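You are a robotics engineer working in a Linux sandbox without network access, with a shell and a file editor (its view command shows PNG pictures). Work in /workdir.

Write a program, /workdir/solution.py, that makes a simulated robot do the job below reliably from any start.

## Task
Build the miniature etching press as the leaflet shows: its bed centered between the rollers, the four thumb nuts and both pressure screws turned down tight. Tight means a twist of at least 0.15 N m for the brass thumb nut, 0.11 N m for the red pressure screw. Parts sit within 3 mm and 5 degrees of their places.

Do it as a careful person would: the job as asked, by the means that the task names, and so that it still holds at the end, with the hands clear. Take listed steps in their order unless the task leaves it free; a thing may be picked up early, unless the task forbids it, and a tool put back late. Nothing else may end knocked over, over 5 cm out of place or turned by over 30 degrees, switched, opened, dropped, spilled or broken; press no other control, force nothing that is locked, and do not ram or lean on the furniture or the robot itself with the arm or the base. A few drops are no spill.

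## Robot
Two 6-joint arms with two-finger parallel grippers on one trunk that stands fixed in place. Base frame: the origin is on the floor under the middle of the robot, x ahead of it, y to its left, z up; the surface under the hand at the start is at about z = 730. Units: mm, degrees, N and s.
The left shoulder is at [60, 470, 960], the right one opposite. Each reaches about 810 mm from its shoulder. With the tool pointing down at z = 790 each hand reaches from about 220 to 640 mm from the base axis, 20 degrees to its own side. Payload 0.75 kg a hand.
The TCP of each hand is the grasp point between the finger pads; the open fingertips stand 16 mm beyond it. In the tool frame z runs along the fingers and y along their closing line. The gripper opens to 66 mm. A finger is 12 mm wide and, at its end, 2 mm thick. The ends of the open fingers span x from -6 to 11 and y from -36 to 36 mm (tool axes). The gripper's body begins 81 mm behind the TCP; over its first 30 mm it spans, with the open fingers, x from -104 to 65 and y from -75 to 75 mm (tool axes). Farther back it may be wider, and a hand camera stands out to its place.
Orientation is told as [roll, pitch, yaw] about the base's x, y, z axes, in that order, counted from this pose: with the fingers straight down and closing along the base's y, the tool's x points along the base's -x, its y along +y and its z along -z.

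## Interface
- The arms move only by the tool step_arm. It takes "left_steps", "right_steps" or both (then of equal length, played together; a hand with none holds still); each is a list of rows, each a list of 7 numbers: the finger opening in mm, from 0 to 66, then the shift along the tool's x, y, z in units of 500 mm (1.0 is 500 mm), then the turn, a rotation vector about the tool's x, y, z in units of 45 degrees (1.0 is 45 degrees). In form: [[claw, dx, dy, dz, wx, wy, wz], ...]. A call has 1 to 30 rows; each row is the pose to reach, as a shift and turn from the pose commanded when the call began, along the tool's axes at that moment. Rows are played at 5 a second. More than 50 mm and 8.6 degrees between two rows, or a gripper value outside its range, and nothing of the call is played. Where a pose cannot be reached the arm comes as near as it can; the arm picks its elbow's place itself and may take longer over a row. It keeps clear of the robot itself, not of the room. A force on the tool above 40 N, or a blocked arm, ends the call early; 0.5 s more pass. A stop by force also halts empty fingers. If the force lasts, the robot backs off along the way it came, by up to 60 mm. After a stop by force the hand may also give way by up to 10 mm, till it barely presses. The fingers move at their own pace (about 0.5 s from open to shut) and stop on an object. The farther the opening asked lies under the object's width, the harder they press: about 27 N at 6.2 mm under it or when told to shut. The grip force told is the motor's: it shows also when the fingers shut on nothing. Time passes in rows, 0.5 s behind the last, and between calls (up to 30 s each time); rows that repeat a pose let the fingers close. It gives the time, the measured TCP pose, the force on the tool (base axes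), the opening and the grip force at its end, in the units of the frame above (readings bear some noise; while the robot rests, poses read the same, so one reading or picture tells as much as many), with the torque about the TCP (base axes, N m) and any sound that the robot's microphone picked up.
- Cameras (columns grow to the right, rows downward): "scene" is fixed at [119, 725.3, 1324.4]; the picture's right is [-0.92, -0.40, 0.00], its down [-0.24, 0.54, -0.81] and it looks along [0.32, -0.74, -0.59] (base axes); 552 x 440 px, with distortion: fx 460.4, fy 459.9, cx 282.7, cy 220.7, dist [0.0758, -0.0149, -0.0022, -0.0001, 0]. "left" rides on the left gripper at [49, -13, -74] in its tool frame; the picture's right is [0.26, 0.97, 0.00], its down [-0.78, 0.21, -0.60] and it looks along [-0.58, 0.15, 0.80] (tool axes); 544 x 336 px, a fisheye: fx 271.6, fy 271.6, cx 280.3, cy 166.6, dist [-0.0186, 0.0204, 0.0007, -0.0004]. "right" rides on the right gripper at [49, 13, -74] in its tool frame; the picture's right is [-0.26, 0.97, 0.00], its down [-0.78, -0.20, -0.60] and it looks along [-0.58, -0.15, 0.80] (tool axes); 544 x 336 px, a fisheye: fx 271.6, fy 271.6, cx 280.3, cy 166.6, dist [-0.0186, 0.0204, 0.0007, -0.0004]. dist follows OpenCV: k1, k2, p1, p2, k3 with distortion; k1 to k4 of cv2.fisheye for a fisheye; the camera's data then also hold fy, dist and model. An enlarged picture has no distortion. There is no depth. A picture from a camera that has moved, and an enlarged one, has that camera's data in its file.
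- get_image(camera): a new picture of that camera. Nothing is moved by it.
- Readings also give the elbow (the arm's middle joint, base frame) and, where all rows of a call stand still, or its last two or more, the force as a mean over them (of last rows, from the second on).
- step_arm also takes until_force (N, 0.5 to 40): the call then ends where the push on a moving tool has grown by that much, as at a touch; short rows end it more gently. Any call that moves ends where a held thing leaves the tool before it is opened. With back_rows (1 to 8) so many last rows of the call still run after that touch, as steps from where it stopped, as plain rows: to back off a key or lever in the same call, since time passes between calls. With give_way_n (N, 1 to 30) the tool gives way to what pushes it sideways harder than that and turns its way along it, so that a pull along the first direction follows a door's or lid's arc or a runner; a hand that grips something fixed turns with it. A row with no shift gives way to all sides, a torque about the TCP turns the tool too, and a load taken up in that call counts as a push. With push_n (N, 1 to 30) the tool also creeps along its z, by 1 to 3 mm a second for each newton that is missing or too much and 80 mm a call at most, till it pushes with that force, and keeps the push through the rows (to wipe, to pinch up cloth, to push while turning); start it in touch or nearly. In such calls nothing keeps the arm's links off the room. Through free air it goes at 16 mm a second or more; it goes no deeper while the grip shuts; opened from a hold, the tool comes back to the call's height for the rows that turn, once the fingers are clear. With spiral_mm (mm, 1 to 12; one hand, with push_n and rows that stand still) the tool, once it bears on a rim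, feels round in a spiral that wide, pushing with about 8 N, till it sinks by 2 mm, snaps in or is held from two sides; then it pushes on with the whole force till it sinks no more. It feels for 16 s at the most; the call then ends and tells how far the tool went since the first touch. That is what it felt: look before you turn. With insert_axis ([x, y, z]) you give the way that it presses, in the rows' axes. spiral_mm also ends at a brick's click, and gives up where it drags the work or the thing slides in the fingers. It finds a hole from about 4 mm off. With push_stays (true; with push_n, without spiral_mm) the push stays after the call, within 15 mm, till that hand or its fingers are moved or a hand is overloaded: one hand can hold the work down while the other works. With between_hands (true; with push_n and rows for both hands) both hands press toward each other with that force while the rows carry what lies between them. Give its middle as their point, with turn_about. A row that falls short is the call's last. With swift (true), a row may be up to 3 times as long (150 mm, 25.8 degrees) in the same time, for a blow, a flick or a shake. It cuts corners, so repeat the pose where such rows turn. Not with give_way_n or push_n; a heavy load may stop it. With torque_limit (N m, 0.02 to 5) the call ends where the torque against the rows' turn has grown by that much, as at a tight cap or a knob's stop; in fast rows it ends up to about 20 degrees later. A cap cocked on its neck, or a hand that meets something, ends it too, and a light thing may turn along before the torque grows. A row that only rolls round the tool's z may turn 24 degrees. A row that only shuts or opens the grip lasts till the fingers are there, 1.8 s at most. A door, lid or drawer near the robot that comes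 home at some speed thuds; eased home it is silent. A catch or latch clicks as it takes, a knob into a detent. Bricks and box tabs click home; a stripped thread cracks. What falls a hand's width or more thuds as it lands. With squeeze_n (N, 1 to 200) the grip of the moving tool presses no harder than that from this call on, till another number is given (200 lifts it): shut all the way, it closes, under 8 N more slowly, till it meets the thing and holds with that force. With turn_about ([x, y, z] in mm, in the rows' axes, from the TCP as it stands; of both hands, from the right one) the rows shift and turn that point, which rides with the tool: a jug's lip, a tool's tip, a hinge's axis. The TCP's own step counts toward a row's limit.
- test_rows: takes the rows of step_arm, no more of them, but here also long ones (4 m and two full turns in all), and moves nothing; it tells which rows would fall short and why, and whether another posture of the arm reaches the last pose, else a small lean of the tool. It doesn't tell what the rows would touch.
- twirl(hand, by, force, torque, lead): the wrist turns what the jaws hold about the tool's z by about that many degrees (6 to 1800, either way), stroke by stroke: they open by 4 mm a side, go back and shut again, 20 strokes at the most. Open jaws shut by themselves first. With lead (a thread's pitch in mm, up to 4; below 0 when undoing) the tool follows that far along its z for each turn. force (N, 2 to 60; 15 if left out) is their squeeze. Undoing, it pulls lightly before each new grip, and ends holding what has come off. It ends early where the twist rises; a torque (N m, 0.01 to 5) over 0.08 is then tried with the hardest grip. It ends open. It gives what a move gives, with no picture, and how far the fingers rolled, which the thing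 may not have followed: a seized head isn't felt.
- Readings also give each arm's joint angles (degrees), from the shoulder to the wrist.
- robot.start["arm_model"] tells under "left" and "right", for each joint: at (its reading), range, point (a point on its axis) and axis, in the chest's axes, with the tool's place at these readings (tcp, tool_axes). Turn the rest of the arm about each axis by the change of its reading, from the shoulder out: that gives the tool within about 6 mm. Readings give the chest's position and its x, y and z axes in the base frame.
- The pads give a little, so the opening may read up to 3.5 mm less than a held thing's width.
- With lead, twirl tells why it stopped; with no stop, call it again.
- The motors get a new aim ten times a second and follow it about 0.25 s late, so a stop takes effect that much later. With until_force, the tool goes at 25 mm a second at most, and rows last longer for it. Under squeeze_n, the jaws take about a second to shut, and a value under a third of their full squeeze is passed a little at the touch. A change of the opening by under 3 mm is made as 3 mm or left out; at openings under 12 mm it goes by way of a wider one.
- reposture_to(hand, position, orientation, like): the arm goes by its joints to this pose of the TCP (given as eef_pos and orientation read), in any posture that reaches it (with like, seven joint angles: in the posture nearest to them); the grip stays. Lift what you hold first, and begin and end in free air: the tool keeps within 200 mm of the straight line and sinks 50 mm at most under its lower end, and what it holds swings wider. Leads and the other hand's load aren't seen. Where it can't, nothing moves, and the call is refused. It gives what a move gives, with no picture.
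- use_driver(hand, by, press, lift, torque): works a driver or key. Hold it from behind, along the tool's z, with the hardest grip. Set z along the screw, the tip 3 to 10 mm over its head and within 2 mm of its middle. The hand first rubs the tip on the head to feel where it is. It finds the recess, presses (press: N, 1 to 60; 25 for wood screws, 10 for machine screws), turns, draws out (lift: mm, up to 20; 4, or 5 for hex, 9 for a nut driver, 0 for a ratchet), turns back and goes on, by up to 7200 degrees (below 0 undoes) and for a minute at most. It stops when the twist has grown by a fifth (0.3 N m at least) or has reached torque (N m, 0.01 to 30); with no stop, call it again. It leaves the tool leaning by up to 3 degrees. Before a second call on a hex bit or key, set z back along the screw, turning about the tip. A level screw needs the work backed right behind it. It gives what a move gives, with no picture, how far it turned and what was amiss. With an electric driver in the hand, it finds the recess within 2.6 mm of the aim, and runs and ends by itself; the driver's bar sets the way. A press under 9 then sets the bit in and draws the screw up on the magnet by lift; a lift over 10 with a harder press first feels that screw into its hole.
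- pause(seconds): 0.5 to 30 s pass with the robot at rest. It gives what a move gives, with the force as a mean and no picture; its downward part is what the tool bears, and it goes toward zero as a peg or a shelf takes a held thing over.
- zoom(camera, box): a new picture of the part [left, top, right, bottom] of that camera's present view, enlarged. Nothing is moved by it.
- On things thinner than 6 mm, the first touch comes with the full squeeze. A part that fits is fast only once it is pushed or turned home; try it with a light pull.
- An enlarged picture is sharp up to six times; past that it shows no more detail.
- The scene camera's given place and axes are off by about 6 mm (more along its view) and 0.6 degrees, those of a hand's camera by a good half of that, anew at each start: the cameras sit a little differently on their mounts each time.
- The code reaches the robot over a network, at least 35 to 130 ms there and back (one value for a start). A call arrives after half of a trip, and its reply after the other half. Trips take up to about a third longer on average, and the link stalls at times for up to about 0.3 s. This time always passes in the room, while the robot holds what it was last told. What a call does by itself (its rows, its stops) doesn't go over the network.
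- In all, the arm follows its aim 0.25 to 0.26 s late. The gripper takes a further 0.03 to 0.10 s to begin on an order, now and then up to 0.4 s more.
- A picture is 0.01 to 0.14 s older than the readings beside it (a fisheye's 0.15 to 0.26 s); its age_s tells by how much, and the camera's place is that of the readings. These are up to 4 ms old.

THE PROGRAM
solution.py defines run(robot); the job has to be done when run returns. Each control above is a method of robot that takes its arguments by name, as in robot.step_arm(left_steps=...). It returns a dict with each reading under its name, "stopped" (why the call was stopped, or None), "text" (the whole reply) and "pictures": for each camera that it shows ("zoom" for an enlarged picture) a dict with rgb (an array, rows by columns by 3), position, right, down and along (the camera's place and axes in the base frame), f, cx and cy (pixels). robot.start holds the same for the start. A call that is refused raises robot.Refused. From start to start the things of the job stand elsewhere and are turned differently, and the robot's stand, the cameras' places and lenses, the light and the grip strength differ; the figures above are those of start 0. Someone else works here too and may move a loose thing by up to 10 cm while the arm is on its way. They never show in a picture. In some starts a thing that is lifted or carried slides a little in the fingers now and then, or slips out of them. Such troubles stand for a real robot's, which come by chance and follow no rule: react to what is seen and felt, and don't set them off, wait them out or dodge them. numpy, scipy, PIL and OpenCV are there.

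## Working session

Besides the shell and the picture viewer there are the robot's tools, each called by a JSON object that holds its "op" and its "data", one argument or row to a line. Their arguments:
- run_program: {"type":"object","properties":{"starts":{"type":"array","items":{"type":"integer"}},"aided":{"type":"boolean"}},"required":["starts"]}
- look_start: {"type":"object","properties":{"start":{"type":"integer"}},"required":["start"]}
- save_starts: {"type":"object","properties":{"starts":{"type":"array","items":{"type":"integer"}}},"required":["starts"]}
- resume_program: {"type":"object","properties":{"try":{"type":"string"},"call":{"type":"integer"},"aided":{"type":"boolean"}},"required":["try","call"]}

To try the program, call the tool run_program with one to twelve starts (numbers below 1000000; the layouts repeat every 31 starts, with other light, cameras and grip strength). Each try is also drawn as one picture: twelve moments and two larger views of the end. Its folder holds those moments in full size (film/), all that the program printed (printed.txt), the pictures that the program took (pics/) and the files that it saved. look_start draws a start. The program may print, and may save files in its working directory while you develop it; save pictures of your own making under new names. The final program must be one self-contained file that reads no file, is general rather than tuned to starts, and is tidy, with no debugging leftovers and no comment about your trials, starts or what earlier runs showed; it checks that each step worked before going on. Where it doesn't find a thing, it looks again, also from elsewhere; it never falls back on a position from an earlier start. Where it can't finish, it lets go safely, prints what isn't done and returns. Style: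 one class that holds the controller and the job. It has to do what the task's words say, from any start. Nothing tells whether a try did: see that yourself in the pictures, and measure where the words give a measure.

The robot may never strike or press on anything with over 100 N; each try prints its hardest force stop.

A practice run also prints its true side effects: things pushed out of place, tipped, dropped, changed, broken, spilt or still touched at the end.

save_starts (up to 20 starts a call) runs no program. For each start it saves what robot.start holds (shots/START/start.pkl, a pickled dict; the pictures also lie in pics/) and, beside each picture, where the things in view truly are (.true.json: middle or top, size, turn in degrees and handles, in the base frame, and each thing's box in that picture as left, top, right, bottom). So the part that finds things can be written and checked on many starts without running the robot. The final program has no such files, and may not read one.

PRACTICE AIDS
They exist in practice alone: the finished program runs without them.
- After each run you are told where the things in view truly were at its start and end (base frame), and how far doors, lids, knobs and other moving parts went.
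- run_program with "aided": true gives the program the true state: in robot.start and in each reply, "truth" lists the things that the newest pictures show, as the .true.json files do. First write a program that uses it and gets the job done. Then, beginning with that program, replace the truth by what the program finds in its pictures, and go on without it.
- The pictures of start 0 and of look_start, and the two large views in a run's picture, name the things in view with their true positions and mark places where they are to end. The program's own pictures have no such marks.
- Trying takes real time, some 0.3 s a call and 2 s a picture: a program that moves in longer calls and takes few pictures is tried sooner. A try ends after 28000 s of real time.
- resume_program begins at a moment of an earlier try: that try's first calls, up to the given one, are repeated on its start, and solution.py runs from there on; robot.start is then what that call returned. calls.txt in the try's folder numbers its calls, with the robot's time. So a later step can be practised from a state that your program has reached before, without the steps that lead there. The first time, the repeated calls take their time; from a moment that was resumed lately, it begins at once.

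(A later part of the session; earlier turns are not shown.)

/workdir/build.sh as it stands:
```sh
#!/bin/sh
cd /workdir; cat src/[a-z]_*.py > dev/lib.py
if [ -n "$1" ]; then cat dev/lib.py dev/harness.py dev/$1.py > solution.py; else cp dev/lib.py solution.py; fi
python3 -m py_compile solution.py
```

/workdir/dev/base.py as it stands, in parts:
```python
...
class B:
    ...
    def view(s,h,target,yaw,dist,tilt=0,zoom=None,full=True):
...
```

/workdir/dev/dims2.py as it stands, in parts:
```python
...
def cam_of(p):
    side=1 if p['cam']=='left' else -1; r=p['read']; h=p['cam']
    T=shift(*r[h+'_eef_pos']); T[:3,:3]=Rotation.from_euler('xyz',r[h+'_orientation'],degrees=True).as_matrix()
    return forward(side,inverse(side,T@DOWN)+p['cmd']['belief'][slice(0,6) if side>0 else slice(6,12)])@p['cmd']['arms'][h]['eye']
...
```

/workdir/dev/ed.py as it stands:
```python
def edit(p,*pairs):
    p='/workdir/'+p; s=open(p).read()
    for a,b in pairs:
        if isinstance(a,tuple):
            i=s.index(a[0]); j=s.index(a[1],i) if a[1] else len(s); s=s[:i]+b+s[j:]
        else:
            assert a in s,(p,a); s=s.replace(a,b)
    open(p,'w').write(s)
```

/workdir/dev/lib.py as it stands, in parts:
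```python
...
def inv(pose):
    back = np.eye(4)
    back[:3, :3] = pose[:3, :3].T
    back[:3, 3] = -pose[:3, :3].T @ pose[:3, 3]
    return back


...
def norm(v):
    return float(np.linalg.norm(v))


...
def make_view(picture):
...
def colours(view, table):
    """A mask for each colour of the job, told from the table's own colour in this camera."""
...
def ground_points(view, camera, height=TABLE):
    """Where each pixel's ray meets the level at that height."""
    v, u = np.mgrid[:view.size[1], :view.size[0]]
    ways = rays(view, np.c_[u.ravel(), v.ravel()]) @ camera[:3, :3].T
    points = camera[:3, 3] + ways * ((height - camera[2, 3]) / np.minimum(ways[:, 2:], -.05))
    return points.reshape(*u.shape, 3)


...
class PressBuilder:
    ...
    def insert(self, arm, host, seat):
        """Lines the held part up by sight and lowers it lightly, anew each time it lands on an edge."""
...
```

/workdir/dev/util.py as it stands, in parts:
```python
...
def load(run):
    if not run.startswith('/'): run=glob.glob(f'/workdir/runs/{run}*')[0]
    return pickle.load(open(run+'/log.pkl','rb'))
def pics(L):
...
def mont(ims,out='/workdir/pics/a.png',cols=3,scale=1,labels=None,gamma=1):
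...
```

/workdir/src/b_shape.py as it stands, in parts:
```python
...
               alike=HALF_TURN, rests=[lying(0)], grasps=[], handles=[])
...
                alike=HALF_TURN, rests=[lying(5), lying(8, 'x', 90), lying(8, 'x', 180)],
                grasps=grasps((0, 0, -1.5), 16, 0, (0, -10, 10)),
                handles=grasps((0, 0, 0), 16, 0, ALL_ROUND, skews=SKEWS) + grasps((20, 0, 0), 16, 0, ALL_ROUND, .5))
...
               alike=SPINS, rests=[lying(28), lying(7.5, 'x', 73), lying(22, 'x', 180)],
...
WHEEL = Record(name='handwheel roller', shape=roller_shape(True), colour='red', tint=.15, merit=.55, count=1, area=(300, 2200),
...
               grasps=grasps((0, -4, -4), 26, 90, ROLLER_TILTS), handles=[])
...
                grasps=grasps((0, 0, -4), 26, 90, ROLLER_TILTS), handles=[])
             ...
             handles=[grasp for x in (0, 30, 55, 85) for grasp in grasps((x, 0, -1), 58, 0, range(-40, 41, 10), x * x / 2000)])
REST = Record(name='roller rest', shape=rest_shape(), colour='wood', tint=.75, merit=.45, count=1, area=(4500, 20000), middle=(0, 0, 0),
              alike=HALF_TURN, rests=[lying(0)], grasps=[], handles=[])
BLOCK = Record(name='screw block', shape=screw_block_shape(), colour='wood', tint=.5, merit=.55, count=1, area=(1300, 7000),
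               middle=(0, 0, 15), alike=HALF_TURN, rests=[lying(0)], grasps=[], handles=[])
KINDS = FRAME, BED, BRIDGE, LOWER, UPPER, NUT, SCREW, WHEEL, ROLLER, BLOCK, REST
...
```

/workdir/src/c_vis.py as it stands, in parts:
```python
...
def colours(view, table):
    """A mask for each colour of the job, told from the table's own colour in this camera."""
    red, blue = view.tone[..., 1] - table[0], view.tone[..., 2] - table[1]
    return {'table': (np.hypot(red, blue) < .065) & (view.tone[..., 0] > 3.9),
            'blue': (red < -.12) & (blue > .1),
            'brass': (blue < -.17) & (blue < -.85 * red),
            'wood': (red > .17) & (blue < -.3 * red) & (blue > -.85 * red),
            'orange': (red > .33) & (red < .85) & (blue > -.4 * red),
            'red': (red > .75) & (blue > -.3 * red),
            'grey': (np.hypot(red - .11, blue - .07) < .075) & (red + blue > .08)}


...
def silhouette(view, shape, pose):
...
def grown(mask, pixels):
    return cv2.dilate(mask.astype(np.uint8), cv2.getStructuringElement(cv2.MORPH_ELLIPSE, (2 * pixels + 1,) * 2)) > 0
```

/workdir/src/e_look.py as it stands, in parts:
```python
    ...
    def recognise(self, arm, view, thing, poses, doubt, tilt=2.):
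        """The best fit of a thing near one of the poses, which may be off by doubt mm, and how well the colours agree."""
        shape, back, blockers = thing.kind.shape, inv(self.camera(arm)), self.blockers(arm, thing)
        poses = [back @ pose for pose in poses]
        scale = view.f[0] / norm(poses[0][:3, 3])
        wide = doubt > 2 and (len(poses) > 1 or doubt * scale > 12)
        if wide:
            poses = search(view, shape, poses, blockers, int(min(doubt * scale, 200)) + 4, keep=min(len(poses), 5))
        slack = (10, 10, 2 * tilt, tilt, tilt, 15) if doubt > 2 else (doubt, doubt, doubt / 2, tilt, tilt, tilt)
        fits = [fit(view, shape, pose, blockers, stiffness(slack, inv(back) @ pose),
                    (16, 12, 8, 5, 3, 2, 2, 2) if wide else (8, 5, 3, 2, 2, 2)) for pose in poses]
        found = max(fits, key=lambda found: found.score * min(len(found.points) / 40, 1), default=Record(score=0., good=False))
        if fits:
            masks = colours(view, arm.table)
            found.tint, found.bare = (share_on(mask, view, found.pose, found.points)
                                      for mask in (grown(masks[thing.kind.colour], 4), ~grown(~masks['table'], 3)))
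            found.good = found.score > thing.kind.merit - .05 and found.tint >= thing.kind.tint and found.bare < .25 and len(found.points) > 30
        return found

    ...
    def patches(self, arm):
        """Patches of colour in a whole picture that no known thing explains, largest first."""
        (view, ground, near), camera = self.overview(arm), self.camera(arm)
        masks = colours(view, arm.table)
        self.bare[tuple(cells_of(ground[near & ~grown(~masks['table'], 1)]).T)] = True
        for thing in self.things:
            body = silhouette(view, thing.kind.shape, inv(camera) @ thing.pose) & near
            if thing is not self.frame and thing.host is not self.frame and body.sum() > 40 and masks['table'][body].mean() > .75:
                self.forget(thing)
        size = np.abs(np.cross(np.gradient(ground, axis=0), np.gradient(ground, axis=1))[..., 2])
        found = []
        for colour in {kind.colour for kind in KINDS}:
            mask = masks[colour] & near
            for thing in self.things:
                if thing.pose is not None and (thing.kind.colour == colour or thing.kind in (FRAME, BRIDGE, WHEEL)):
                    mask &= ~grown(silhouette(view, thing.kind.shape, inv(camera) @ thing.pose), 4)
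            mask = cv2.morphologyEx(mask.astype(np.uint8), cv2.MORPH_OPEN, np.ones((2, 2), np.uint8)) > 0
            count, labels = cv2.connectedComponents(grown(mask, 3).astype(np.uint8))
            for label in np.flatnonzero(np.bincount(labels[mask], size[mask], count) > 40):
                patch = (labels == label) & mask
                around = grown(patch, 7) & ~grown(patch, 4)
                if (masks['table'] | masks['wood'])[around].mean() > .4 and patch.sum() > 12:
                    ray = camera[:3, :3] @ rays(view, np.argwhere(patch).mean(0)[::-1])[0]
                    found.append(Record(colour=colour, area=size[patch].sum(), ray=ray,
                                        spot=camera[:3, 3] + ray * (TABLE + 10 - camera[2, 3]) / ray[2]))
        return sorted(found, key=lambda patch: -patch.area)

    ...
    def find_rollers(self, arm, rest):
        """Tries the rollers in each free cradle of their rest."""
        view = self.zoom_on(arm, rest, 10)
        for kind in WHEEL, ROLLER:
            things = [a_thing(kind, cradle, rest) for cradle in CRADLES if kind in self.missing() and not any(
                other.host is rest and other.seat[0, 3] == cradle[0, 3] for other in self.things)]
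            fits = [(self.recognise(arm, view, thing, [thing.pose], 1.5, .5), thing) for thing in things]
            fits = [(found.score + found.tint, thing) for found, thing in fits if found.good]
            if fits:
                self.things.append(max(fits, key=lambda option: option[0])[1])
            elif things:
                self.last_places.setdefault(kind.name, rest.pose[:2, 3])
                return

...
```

```bash
cd /workdir/dev && cat > masks.py <<'E'
import sys; sys.path.insert(0,'/workdir/dev')
from dims2 import *
P=util.pics(util.load(sys.argv[1])); ims=[]
C={'blue':(40,120,255),'brass':(220,200,0),'grey':(150,0,150),'red':(255,0,0),'orange':(255,120,0),'wood':(200,160,110),'table':(0,90,0)}
for n in sys.argv[2:]:
    v=make_view(P[int(n)]); first=[p for k,p in P.items() if p['cam']==P[int(n)]['cam'] and p.get('model')=='fisheye' and isinstance(k,int)][0]
    f=make_view(first); g=ground_points(f,cam_of(first)); near=(g[...,0]>120)&(g[...,0]<840)&(abs(g[...,1])<600)&(np.linalg.norm(g-cam_of(first)[:3,3],axis=2)<620)
    tab=np.median(f.tone[near&(f.tone[...,0]>4.5)][:,1:],axis=0)
    m=np.zeros_like(v.rgb)
    for k,x in colours(v,tab).items(): m[x]=C[k]
    ims+=[v.rgb,m]
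util.mont(ims,cols=4,scale=.75)
E
grep -n get_image ../runs/026_start5/calls.txt | head -30 | awk '{printf "%s ",$1}'; python3 masks.py 026_start5 71 77 81 86 && echo ok
```

```text
8:8 9:9 27:27 42:42 52:52 58:58 63:63 71:71 76:76 85:85 88:88 93:93 97:97 100:100 103:103 108:108 111:111 114:114 117:117 122:122 125:125 128:128 131:131 137:137 140:140 143:143 146:146 151:151 182:182 203:203 Traceback (most recent call last):
  File "/workdir/dev/masks.py", line 6, in <module>
    v=make_view(P[int(n)]); first=[p for k,p in P.items() if p['cam']==P[int(n)]['cam'] and p.get('model')=='fisheye' and isinstance(k,int)][0]
                ~^^^^^^^^
KeyError: 86
```

```bash
cd /workdir/dev && python3 masks.py 026_start5 71 76 85 88 111 114 && echo ok
```

```text
ok
```

View /workdir/pics/a.png

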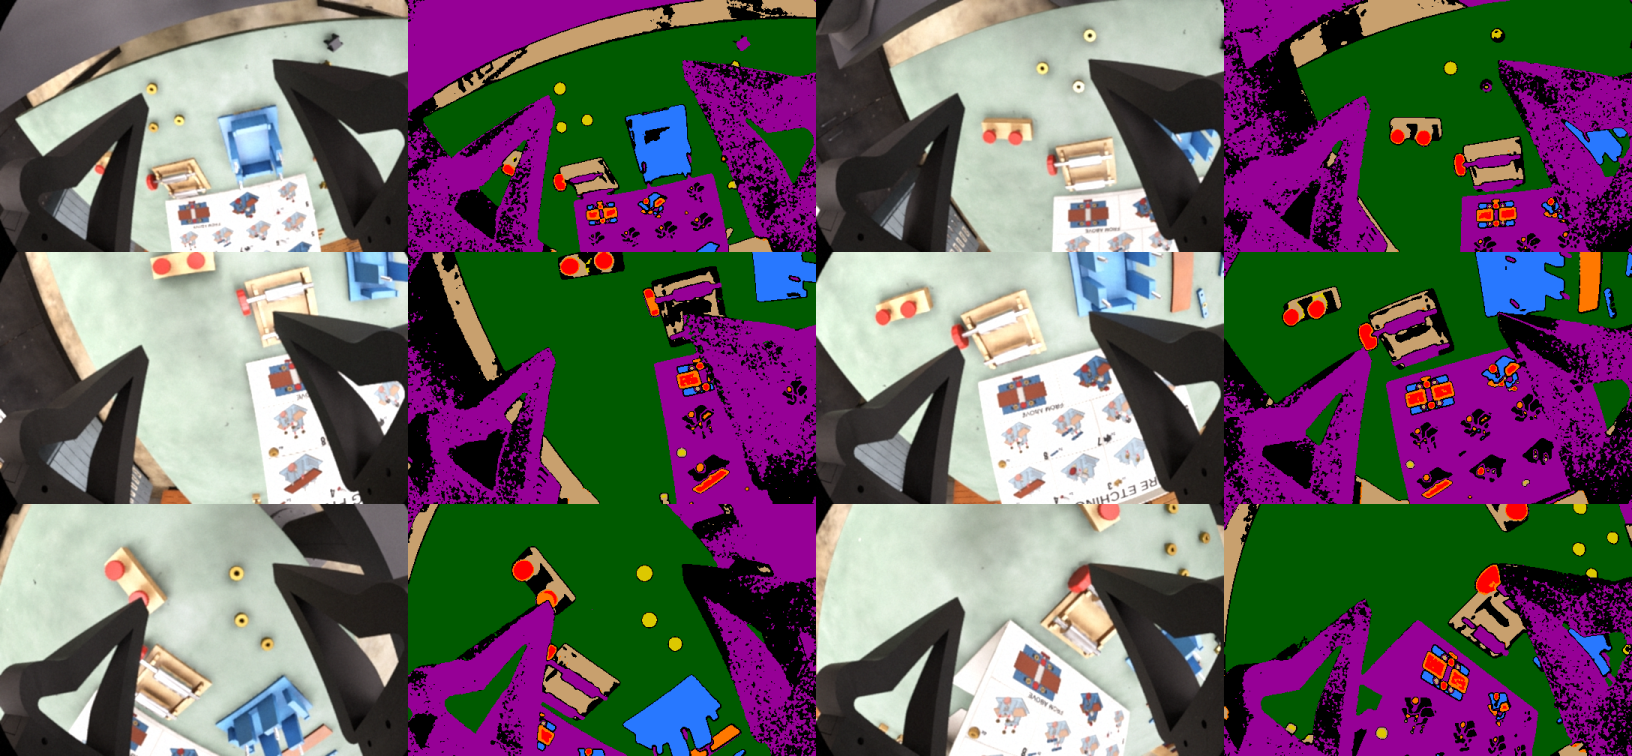

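```bash
cd /workdir && python3 - <<'E'
exec(open('dev/ed.py').read())
edit('src/c_vis.py',
('''    return {'table': (np.hypot(red, blue) < .065) & (view.tone[..., 0] > 3.9),
            'blue': (red < -.12) & (blue > .1),
            'brass': (blue < -.17) & (blue < -.85 * red),
            'wood': (red > .17) & (blue < -.3 * red) & (blue > -.85 * red),''',
'''    glare = (view.tone[..., 0] > 5.25) & (red > .06) & (red < .3) & (blue < 0)
    return {'table': (np.hypot(red, blue) < .065) & (view.tone[..., 0] > 3.9),
            'blue': (red < -.12) & (blue > .1),
            'brass': (blue < -.17) & (blue < -.85 * red) | glare,
            'wood': (red > .17) & (blue < -.3 * red) & (blue > -.85 * red) | glare,'''))
edit('src/e_look.py',
("if thing.pose is not None and (thing.kind.colour == colour or thing.kind in (FRAME, BRIDGE, WHEEL)):","if not (thing.kind is BLOCK and colour == SCREW.colour):"),
('''        for colour in {kind.colour for kind in KINDS}:
            mask = masks[colour] & near
            for thing in self.things:
                if not (thing.kind is BLOCK and colour == SCREW.colour):
                    mask &= ~grown(silhouette(view, thing.kind.shape, inv(camera) @ thing.pose), 4)
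''','''        covers = [(thing.kind, grown(silhouette(view, thing.kind.shape, inv(camera) @ thing.pose), 3)) for thing in self.things]
        for colour in sorted({kind.colour for kind in KINDS}):
            mask = masks[colour] & near
            for kind, cover in covers:
                if kind is not BLOCK or colour != SCREW.colour:
                    mask &= ~cover
'''),
("fits = [(found.score + found.tint, thing) for found, thing in fits if found.good]","fits = [(found.score, thing) for found, thing in fits if found.good and (kind is ROLLER or found.tint > .25)]"),
("and found.bare < .25 and len(found.points) > 30","and found.bare < .25 and len(found.points) > 25"))
edit('src/b_shape.py',("tint=.15, merit=.55","tint=0., merit=.55"),("area=(4500, 20000)","area=(2500, 20000)"),("area=(1300, 7000)","area=(900, 7000)"))
E
./build.sh && cd dev && python3 masks.py 026_start5 71 76 85 88 111 114 && echo ok
```

```text
ok
```

```bash
cd /workdir && wc -l src/*.py dev/*.py && cat build.sh
```

```text
   126 src/a_geo.py
   278 src/b_shape.py
   176 src/c_vis.py
   161 src/d_core.py
   334 src/e_look.py
   371 src/f_plan.py
    26 src/g_job.py
    91 dev/base.py
    30 dev/c1.py
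    10 dev/calls.py
    11 dev/chk.py
    28 dev/dims.py
    53 dev/dims2.py
    20 dev/e1.py
    31 dev/e2.py
    27 dev/e3.py
    25 dev/e4.py
     8 dev/ed.py
    25 dev/f1.py
    45 dev/f2.py
    58 dev/geo.py
    77 dev/harness.py
    11 dev/hops.py
    13 dev/hops2.py
    26 dev/k1.py
    32 dev/k2.py
    24 dev/k3.py
  1472 dev/lib.py
    44 dev/m0.py
    12 dev/masks.py
    63 dev/offplan.py
    13 dev/replay.py
     4 dev/state.py
    11 dev/t1.py
     9 dev/t2.py
    16 dev/topmap.py
    34 dev/util.py
   237 dev/vis.py
    15 dev/x1.py
    20 dev/x10.py
    15 dev/x11.py
    10 dev/x12.py
     7 dev/x2.py
    24 dev/x3.py
    16 dev/x4.py
    29 dev/x5.py
    27 dev/x6.py
    22 dev/x7.py
    14 dev/x8.py
    20 dev/x9.py
  4251 total
#!/bin/sh
cd /workdir; cat src/[a-z]_*.py > dev/lib.py
if [ -n "$1" ]; then cat dev/lib.py dev/harness.py dev/$1.py > solution.py; else cp dev/lib.py solution.py; fi
python3 -m py_compile solution.py
```

```bash
cd /workdir && cat src/a_geo.py src/b_shape.py
```

```text
"""Builds the miniature etching press with two soft arms, guided by the hand cameras.

Poses are 4x4 matrices in mm; angles are in degrees.
"""
import re
from functools import lru_cache
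from itertools import product
from types import SimpleNamespace as Record

import cv2
import numpy as np
from scipy.optimize import least_squares
from scipy.spatial import ConvexHull
from scipy.spatial.transform import Rotation

TABLE = 730.


# ---------------------------------------------------------------- poses

def rot(axis, degrees):
    c, s = np.cos(np.radians(degrees)), np.sin(np.radians(degrees))
    i, j = {'x': (1, 2), 'y': (2, 0), 'z': (0, 1)}[axis]
    pose = np.eye(4)
    pose[i, i], pose[i, j], pose[j, i], pose[j, j] = c, -s, s, c
    return pose


def shift(x=0., y=0., z=0.):
    pose = np.eye(4)
    pose[:3, 3] = x, y, z
    return pose


def twist(v):
    """The pose for a shift and a rotation vector."""
    pose = shift(*v[:3])
    pose[:3, :3] = Rotation.from_rotvec(np.array(v[3:], float), degrees=True).as_matrix()
    return pose


def untwist(pose):
    return np.r_[pose[:3, 3], Rotation.from_matrix(pose[:3, :3]).as_rotvec(degrees=True)]


def inv(pose):
    back = np.eye(4)
    back[:3, :3] = pose[:3, :3].T
    back[:3, 3] = -pose[:3, :3].T @ pose[:3, 3]
    return back


def apply(pose, points):
    return np.asarray(points, float) @ pose[:3, :3].T + pose[:3, 3]


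def unit(v):
    v = np.asarray(v, float)
    return v / (np.linalg.norm(v, axis=-1, keepdims=True) + 1e-12)


def norm(v):
    return float(np.linalg.norm(v))


def wrap(angle, period=360.):
    return (angle + period / 2) % period - period / 2


def angle(a, b):
    return float(np.degrees(np.arccos(np.clip(unit(a) @ unit(b), -1, 1))))


def heading(v):
    return float(np.degrees(np.arctan2(v[1], v[0])))


def placed(pose, position):
    """The same orientation at another position."""
    return shift(*(np.asarray(position, float) - pose[:3, 3])) @ pose


def aligned(pose, own, way):
    """The pose, turned about its origin as little as it takes to point its vector `own` along `way`."""
    now = pose[:3, :3] @ own
    return placed(twist([0, 0, 0, *unit(np.cross(now, way)) * angle(now, way)]) @ pose, pose[:3, 3])


def blend(a, b, share):
    return a @ twist(untwist(inv(a) @ b) * share)


UP = np.array([0., 0., 1.])
DOWN = rot('y', 180)
NUDGES = [twist(.01 * row) for row in np.eye(6)]


# ---------------------------------------------------------------- the arms' links

UPPER_ARM, FOREARM, HAND = np.array([60., 0., 300.]), 300., 199.8
JOINT_LOW, JOINT_HIGH = np.array([-170, -95, 24, -165, 14, -168.]), np.array([170, 66, 170, 165, 120, 168.])


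def shoulder(side):
    return np.array([60., 470. * side, 960.])


def forward(side, q):
    return (shift(*shoulder(side)) @ rot('z', -side * q[0]) @ rot('y', q[1]) @ shift(*UPPER_ARM) @ rot('y', q[2])
            @ shift(z=FOREARM) @ rot('z', -side * q[3]) @ rot('y', q[4]) @ rot('z', -side * q[5]) @ shift(z=HAND))


def wrist(side, pose):
    """The wrist as seen from the shoulder."""
    return pose[:3, 3] - HAND * pose[:3, 2] - shoulder(side)


def inverse(side, pose):
    w, upper = wrist(side, pose), norm(UPPER_ARM)
    crook = np.arctan2(UPPER_ARM[0], UPPER_ARM[2])
    bend = np.arccos(np.clip((w @ w - upper ** 2 - FOREARM ** 2) / (2 * upper * FOREARM), -1, 1))
    lean = np.arctan2(np.hypot(w[0], w[1]), w[2]) - np.arctan2(FOREARM * np.sin(bend), upper + FOREARM * np.cos(bend))
    rest = (rot('z', heading(w)) @ rot('y', np.degrees(lean + bend))).T @ pose
    return np.array([-side * heading(w), np.degrees(lean - crook), np.degrees(bend + crook), -side * heading(rest[:2, 2]),
                     angle(rest[:3, 2], UP), -side * heading([-rest[2, 0], rest[2, 1]])])


# ---------------------------------------------------------------- shapes made of convex pieces

def piece(corners=None, lines=(), rings=(), rods=()):
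    hulls = [] if corners is None else [np.asarray(corners, float)]
    return Record(hulls=hulls, solids=[np.unique(ConvexHull(h).equations.round(5), axis=0) for h in hulls],
                  lines=list(lines), rings=list(rings), rods=list(rods))


def join(*pieces):
    shape = Record(**{key: sum((getattr(p, key) for p in pieces), []) for key in ('hulls', 'solids', 'lines', 'rings', 'rods')})
    shape.corners, shape.samples = np.concatenate(shape.hulls), {}
    shape.radius = np.linalg.norm(shape.corners, axis=1).max()
    return shape


def loft(a, b):
    """The solid between two outlines with matching corners."""
    a, b = np.array(a, float), np.array(b, float)
    return piece(np.r_[a, b], [line for i in range(len(a)) for line in ((a[i], a[i - 1]), (b[i], b[i - 1]), (a[i], b[i]))])


def prism(outline, y0, y1):
    return loft(*([(x, y, z) for x, z in outline] for y in (y0, y1)))


def block(x0, x1, y0, y1, z0, z1):
    return prism([(x0, z0), (x1, z0), (x1, z1), (x0, z1)], y0, y1)


def circle(centre, axis, radius):
    u = unit(np.cross(axis, [1, .1, .2])) * radius
    return np.array(centre, float), u, np.cross(unit(axis), u)


def ring(centre, radius):
    return piece(rings=[circle(centre, UP, radius)])


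def rod(a, b, radius, rims=(0, 1)):
    a, b = np.array(a, float), np.array(b, float)
    _, u, v = circle(a, b - a, radius)
    t = np.arange(16)[:, None] * np.pi / 8
    rim = np.cos(t) * u + np.sin(t) * v
    return piece(np.r_[a + rim, b + rim], rings=[((a, b)[i], u, v) for i in rims], rods=[(a, b, radius)])


def spaced(a, b, step):
    n = int(norm(b - a) / step + .5)
    return a + (b - a) * ((np.arange(n) + .75) / (n + .5))[:, None]


def edges(shape, step, eye=None):
    """Points on a shape's edges, and on the outlines of its rods as seen from eye, with their directions."""
    if step not in shape.samples:
        points = [spaced(a, b, step) for a, b in shape.lines]
        ways = [np.tile(unit(b - a), (len(p), 1)) for p, (a, b) in zip(points, shape.lines)]
        for centre, u, v in shape.rings:
            n = max(10, int(2 * np.pi * norm(u) / step))
            t = np.arange(n)[:, None] * 2 * np.pi / n
            points.append(centre + np.cos(t) * u + np.sin(t) * v)
            ways.append(unit(np.cos(t) * v - np.sin(t) * u))
        shape.samples[step] = np.concatenate(points), np.concatenate(ways)
    points, ways = ([part] for part in shape.samples[step])
    for a, b, radius in shape.rods if eye is not None else ():
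        axis, spine = unit(b - a), spaced(a, b, step)
        out = eye - a - axis * ((eye - a) @ axis)
        c = min(radius / (norm(out) + 1e-9), 1.)
        for s in (-1, 1):
            points.append(spine + radius * (c * unit(out) + s * np.sqrt(1 - c * c) * np.cross(axis, unit(out))))
            ways.append(np.tile(axis, (len(spine), 1)))
    return np.concatenate(points), np.concatenate(ways)


def hides(shape, points, eye, grow):
    """Which of the points the shape, grown by so much, hides from eye (all in its own axes)."""
    hidden = np.zeros(len(points), bool)
    for planes in shape.solids:
        near = points @ planes[:, :3].T + planes[:, 3] - grow
        slope = planes[:, :3] @ eye + planes[:, 3] - grow - near
        cut = -near / np.where(np.abs(slope) < 1e-9, 1e-9, slope)
        hidden |= np.where(slope < 0, cut, 0).max(1) < np.where(slope >= 0, cut, 1).min(1)
    return hidden


def gap(a, pose_a, b, pose_b, enough=25.):
    """About how much room there is between two shapes; below zero they overlap."""
    room = enough
    for first, second, into in ((a, b, inv(pose_b) @ pose_a), (b, a, inv(pose_a) @ pose_b)):
        points = apply(into, np.r_[first.corners, edges(first, 4.)[0]])
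        points = points[((points > second.corners.min(0) - room) & (points < second.corners.max(0) + room)).all(1)]
        for planes in second.solids if len(points) else ():
            room = min(room, (points @ planes[:, :3].T + planes[:, 3]).max(1).min())
    return room


def frame_shape():
    pieces = [block(-85, 85, -60, 60, 0, 9.5)]
    for y in (-1, 1):
        pieces.append(block(-10.6, 10.6, y * 36.2, y * 48, 9.5, 17.9))
        for x in (-1, 1):
            pieces += [prism([(x * 10.6, 9.5), (x * 48, 9.5), (x * 40, 82.2), (x * 10.6, 82.2)], y * 36.2, y * 48),
                       rod((x * 30, y * 42, 82.2), (x * 30, y * 42, 103), 2.9, rims=(0,)), ring((x * 30, y * 42, 104), 2.2),
                       block(x * 62.9, x * 73.6, y * 29.5, y * 35.7, 9.5, 47.2)]
    return join(*pieces, *(block(x * 62.2, x * 74, -29.5, 29.5, 9.5, 43.2) for x in (-1, 1)))


def bearing_shape(half, floor, throat, mouth, flare, up):
    """A flanged U whose mouth points along up * z; floor and flare are heights from its back."""
    back, top = -up * half, up * half
    pieces = []
    for y0, y1, x in ((-9.5, -6.5, 13.9), (6.5, 9.5, 13.9), (-6.5, 6.5, 10.)):
        pieces.append(block(-x, x, y0, y1, back, back + up * floor))
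        pieces += [prism([(s * throat, back + up * floor), (s * x, back + up * floor), (s * x, top), (s * mouth, top),
                          (s * throat, back + up * flare)], y0, y1) for s in (-1, 1)]
    return join(*pieces)


def bridge_shape():
    return join(block(-42, 42, -8, 8, -5, 4.9), rod((0, 0, 4.9), (0, 0, 8.1), 6.8), ring((0, 0, 8.1), 2.75),
                ring((0, 0, 8.1), 4.05), *(ring((x, 0, z), 3.43) for x in (-30, 30) for z in (-5, 4.9)))


def nut_shape():
    return join(rod((0, 0, -7), (0, 0, -2), 5.1, rims=(0,)), rod((0, 0, -2), (0, 0, 6.2), 9.7),
                ring((0, 0, 7), 8.93), ring((0, 0, 7), 4.), ring((0, 0, 6.2), 3.2))


def screw_shape():
    return join(rod((0, 0, -22), (0, 0, -6), 3., rims=(0,)), rod((0, 0, -6), (0, 0, 12), 6., rims=(0,)),
                rod((0, 0, 12), (0, 0, 20.9), 12.7), ring((0, 0, 22), 11.85))


def roller_shape(wheel):
    pieces = [rod((0, -31, 0), (0, 31, 0), 13.), rod((0, 31, 0), (0, 53.7, 0), 4.95, rims=(1,)),
              rod((0, -31, 0), (0, -62 if wheel else -53.7, 0), 4.95, rims=(1,))]
    return join(*pieces, *[rod((0, -62, 0), (0, -73.8, 0), 21.2)] * wheel)


def finger_point(x, up, side, opening, outer):
    return np.array([x, side * (opening / 2 + (min(1.6 + .44 * up, 16 + .12 * up) if outer else .05 + .095 * up)), 16 - up])


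def finger_outline(up, back, front, side, opening):
    return [finger_point(x, up, side, opening, outer) for x, outer in ((back, 0), (front, 0), (front, 1), (back, 1))]


def tip_shape(opening):
    """The tapering ends of both fingers, in the tool's axes."""
    pieces = []
    for side in (-1, 1):
        a, b = (finger_outline(up, -1.5 - .344 * up, 8.4 + .2 * up, side, opening) for up in (0, 42))
        window = [(finger_point(2.35, 18, side, opening, 0), finger_point(x, 42, side, opening, 0)) for x in (7.25, -6.05)]
        pieces.append(piece(a + b, [*zip(a, b), *window, (a[0], a[1]), (a[1], a[2])]))
    return join(*pieces)


@lru_cache(None)
def finger_shape(opening):
    levels = (42, -16, 17), (49, -18, 19), (56, -20, 26.5), (66, -23, 28.5), (80, -24, 17), (97, -22, 20)
    return join(tip_shape(opening), *(loft(finger_outline(*low, side, opening), finger_outline(*high, side, opening))
                                      for side in (-1, 1) for low, high in zip(levels, levels[1:])))


@lru_cache(None)
def hand_shape(opening):
    """Fingers, their rail, the wrist, the camera and the housing opposite it."""
    return join(finger_shape(opening), block(-22, 22, -75, 75, -108, -81), block(-28, 28, -32, 32, -200, -108),
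                block(40, 65, -23, 23, -94, -68), block(-104, -28, -28, 28, -155, -105))


def rest_shape():
    return join(block(-62, 62, -58, 58, 0, 6), *(block(-55, 55, y - 3, y + 3, 6, 20) for y in (-43, 43)),
                *(block(x - 3.9, x + 3.9, y - 3, y + 3, 20, 26.6) for x in (-43.6, -24.4, 24.4, 43.6) for y in (-43, 43)))


def screw_block_shape():
    return join(block(-50, 50, -18, 18, 0, 22), *(ring((x, 0, 22), 3.6) for x in (-26, 26)))


def grasps(point, width, turn=0, tilts=(0,), cost=0., lead=3.4, deep=0., skews=(0,)):
    """Tool poses in a thing's axes with the fingertips at a point, closing along its y axis turned by `turn`.

    Fingers that come askew turn the thing square as they shut.
    """
    tools = [shift(*point) @ rot('z', turn) @ rot('y', tilt) @ DOWN @ rot('z', flip) @ shift(-lead, 0, deep - 16)
             for tilt in tilts for flip in (0, 180)]
    return [Record(tool=rot('z', skew) @ tool, grip=inv(tool), width=width, cost=cost + abs(skew) / 3) for tool in tools for skew in skews]


def lying(height, axis='x', degrees=0.):
    return shift(z=height) @ rot(axis, degrees)


ALL_ROUND, HALF_TURN = range(0, 360, 10), [np.eye(4), rot('z', 180)]
SPINS, ROLLS = [rot('z', a) for a in range(0, 360, 15)], [rot('y', a) for a in ALL_ROUND]
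ROLLER_TILTS, SKEWS = (0, -10, 10, -20, 20), (0, -10, 10, -20, 20)

# The sorts of things. area: of its patch of colour in mm^2; middle: of that patch; alike: turns that leave it the same;
# rests: the ways it can lie, the usual one first; grasps: for putting it in place; handles: only for moving it about.
FRAME = Record(name='frame', shape=frame_shape(), colour='blue', tint=.6, merit=.6, count=1, area=(9000, 60000), middle=(0, 0, 30),
               alike=HALF_TURN, rests=[lying(0)], grasps=[], handles=[])
LOWER = Record(name='lower bearing', shape=bearing_shape(8.9, 6.6, 5.4, 7.6, 13.8, 1), colour='brass', tint=.5, merit=.6, count=2,
               area=(150, 1500), middle=(0, 0, 0), alike=HALF_TURN,
               rests=[lying(9), lying(9.5, 'x', 90), lying(14, 'y', 90), lying(9, 'x', 180)],
               grasps=grasps((0, 0, -5.5), 19, 0, (0, -10, 10)),
               handles=grasps((0, 0, -5), 19, 0, ALL_ROUND, skews=SKEWS) + grasps((0, 7, 0), 27.8, 90, ALL_ROUND, 1, skews=SKEWS))
UPPER = Record(name='upper bearing', shape=bearing_shape(10.9, 9.4, 5.55, 8.65, 16, -1), colour='grey', tint=.3, merit=.6, count=2,
               area=(200, 1700), middle=(0, 0, 0), alike=HALF_TURN,
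               rests=[lying(11), lying(9.5, 'x', 90), lying(14, 'y', 90), lying(11, 'x', 180)],
               grasps=grasps((0, 0, 5), 19, 0, (0, -10, 10)),
               handles=grasps((0, 0, 5), 19, 0, ALL_ROUND, skews=SKEWS) + grasps((0, 7, 0), 27.8, 90, ALL_ROUND, 1, skews=SKEWS))
BRIDGE = Record(name='bridge', shape=bridge_shape(), colour='blue', tint=.6, merit=.6, count=2, area=(350, 2800), middle=(0, 0, 0),
                alike=HALF_TURN, rests=[lying(5), lying(8, 'x', 90), lying(8, 'x', 180)],
                grasps=grasps((0, 0, -1.5), 16, 0, (0, -10, 10)),
                handles=grasps((0, 0, 0), 16, 0, ALL_ROUND, skews=SKEWS) + grasps((20, 0, 0), 16, 0, ALL_ROUND, .5))
NUT = Record(name='thumb nut', shape=nut_shape(), colour='brass', tint=.6, merit=.45, count=4, area=(40, 800), middle=(0, 0, 0), alike=SPINS,
             rests=[lying(7), lying(9.7, 'x', 90), lying(7, 'x', 180)],
             grasps=grasps((0, 0, -.5), 19.4, lead=2)[:1], handles=grasps((0, 0, 2), 19.4, 0, ALL_ROUND, deep=3))
SCREW = Record(name='pressure screw', shape=screw_shape(), colour='red', tint=.5, merit=.45, count=2, area=(150, 1200), middle=(0, 0, 17),
               alike=SPINS, rests=[lying(28), lying(7.5, 'x', 73), lying(22, 'x', 180)],
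               grasps=grasps((0, 0, 13.5), 25.4, lead=2)[:1], handles=grasps((0, 0, 16.5), 25.4, 0, ALL_ROUND, deep=4.5))
WHEEL = Record(name='handwheel roller', shape=roller_shape(True), colour='red', tint=0., merit=.55, count=1, area=(300, 2200),
               middle=(0, -68, 0), alike=ROLLS, rests=[lying(15.6, 'x', -4.9)],
               grasps=grasps((0, -4, -4), 26, 90, ROLLER_TILTS), handles=[])
ROLLER = Record(name='plain roller', shape=roller_shape(False), colour='grey', tint=0., merit=.6, count=1, area=(500, 3500),
                middle=(0, 0, 0), alike=ROLLS + [rot('z', 180) @ roll for roll in ROLLS], rests=[lying(13)],
                grasps=grasps((0, 0, -4), 26, 90, ROLLER_TILTS), handles=[])
BED = Record(name='bed', shape=join(block(-95, 95, -29, 29, -4, 4)), colour='orange', tint=.6, merit=.55, count=1, area=(5000, 16000),
             middle=(0, 0, 0), alike=HALF_TURN, rests=[lying(4)],
             grasps=grasps((55, 0, -1), 58, 0, (0, 10, 20)) + grasps((85, 0, -1), 58, 0, (0, -10, 10, 20), 3),
             handles=[grasp for x in (0, 30, 55, 85) for grasp in grasps((x, 0, -1), 58, 0, range(-40, 41, 10), x * x / 2000)])
REST = Record(name='roller rest', shape=rest_shape(), colour='wood', tint=.75, merit=.45, count=1, area=(2500, 20000), middle=(0, 0, 0),
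              alike=HALF_TURN, rests=[lying(0)], grasps=[], handles=[])
BLOCK = Record(name='screw block', shape=screw_block_shape(), colour='wood', tint=.5, merit=.55, count=1, area=(900, 7000),
               middle=(0, 0, 15), alike=HALF_TURN, rests=[lying(0)], grasps=[], handles=[])
KINDS = FRAME, BED, BRIDGE, LOWER, UPPER, NUT, SCREW, WHEEL, ROLLER, BLOCK, REST


def seats(kind, places, height, entry, drop=0.):
    """Places in the frame's axes; a part first meets the frame at the height `entry` and is let go `drop` above its place."""
    return [Record(kind=kind, pose=shift(x, y, height), entry=entry - height, drop=drop) for x, y in places]


MIDDLE, SIDES, STUDS = [(0, 0)], [(0, -42), (0, 42)], [(30, 42), (-30, -42), (-30, 42), (30, -42)]
LAID = (seats(LOWER, SIDES, 26.9, 91.2) + seats(WHEEL, MIDDLE, 29.6, 49) + seats(BED, MIDDLE, 47.2, 51.3)
        + seats(ROLLER, MIDDLE, 64.2, 66) + seats(UPPER, SIDES, 67.6, 93.2, 7) + seats(BRIDGE, SIDES, 87.2, 109))
SCREWED = seats(NUT, STUDS, 99.1, 111) + seats(SCREW, SIDES, 100.5, 117.2)
HOLES = seats(SCREW, [(-26, 0), (26, 0)], 28, 44, 1)
CRADLES = [shift(x, 0, 25) @ turn for x in (-34, 34) for turn in HALF_TURN]
PLATFORM = join(block(-100, 185, -700, 700, 600, 843))


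def a_thing(kind, pose, host=None):
    """A thing on the table, or one that rides on a host and has its pose given in the host's axes."""
    return Record(kind=kind, pose=host.pose @ pose if host else pose, host=host, seat=pose if host else None, done=False)


def home_side(kind):
    """The side whose arm usually handles that kind."""
    return 1 if kind in (LOWER, UPPER, BRIDGE, BED) else -1


def nearest_alike(kind, pose, other):
    """Of the poses that put a thing just where `pose` does, the one turned most like `other`."""
    if kind.alike is SPINS:
        return aligned(placed(other, pose[:3, 3]), UP, pose[:3, 2])
    if kind in (WHEEL, ROLLER):
        way = pose[:3, 1] * (np.sign(pose[:3, 1] @ other[:3, 1]) if kind is ROLLER else 1)
        return aligned(placed(other, pose[:3, 3]), [0, 1, 0], way)
    return max((pose @ turn for turn in kind.alike), key=lambda p: np.trace(p[:3, :3].T @ other[:3, :3]))


def difference(kind, pose, other):
    """How far apart two poses of a thing are, in mm and degrees."""
    way = untwist(inv(nearest_alike(kind, pose, other)) @ other)
    return norm(way[:3]), norm(way[3:])
```

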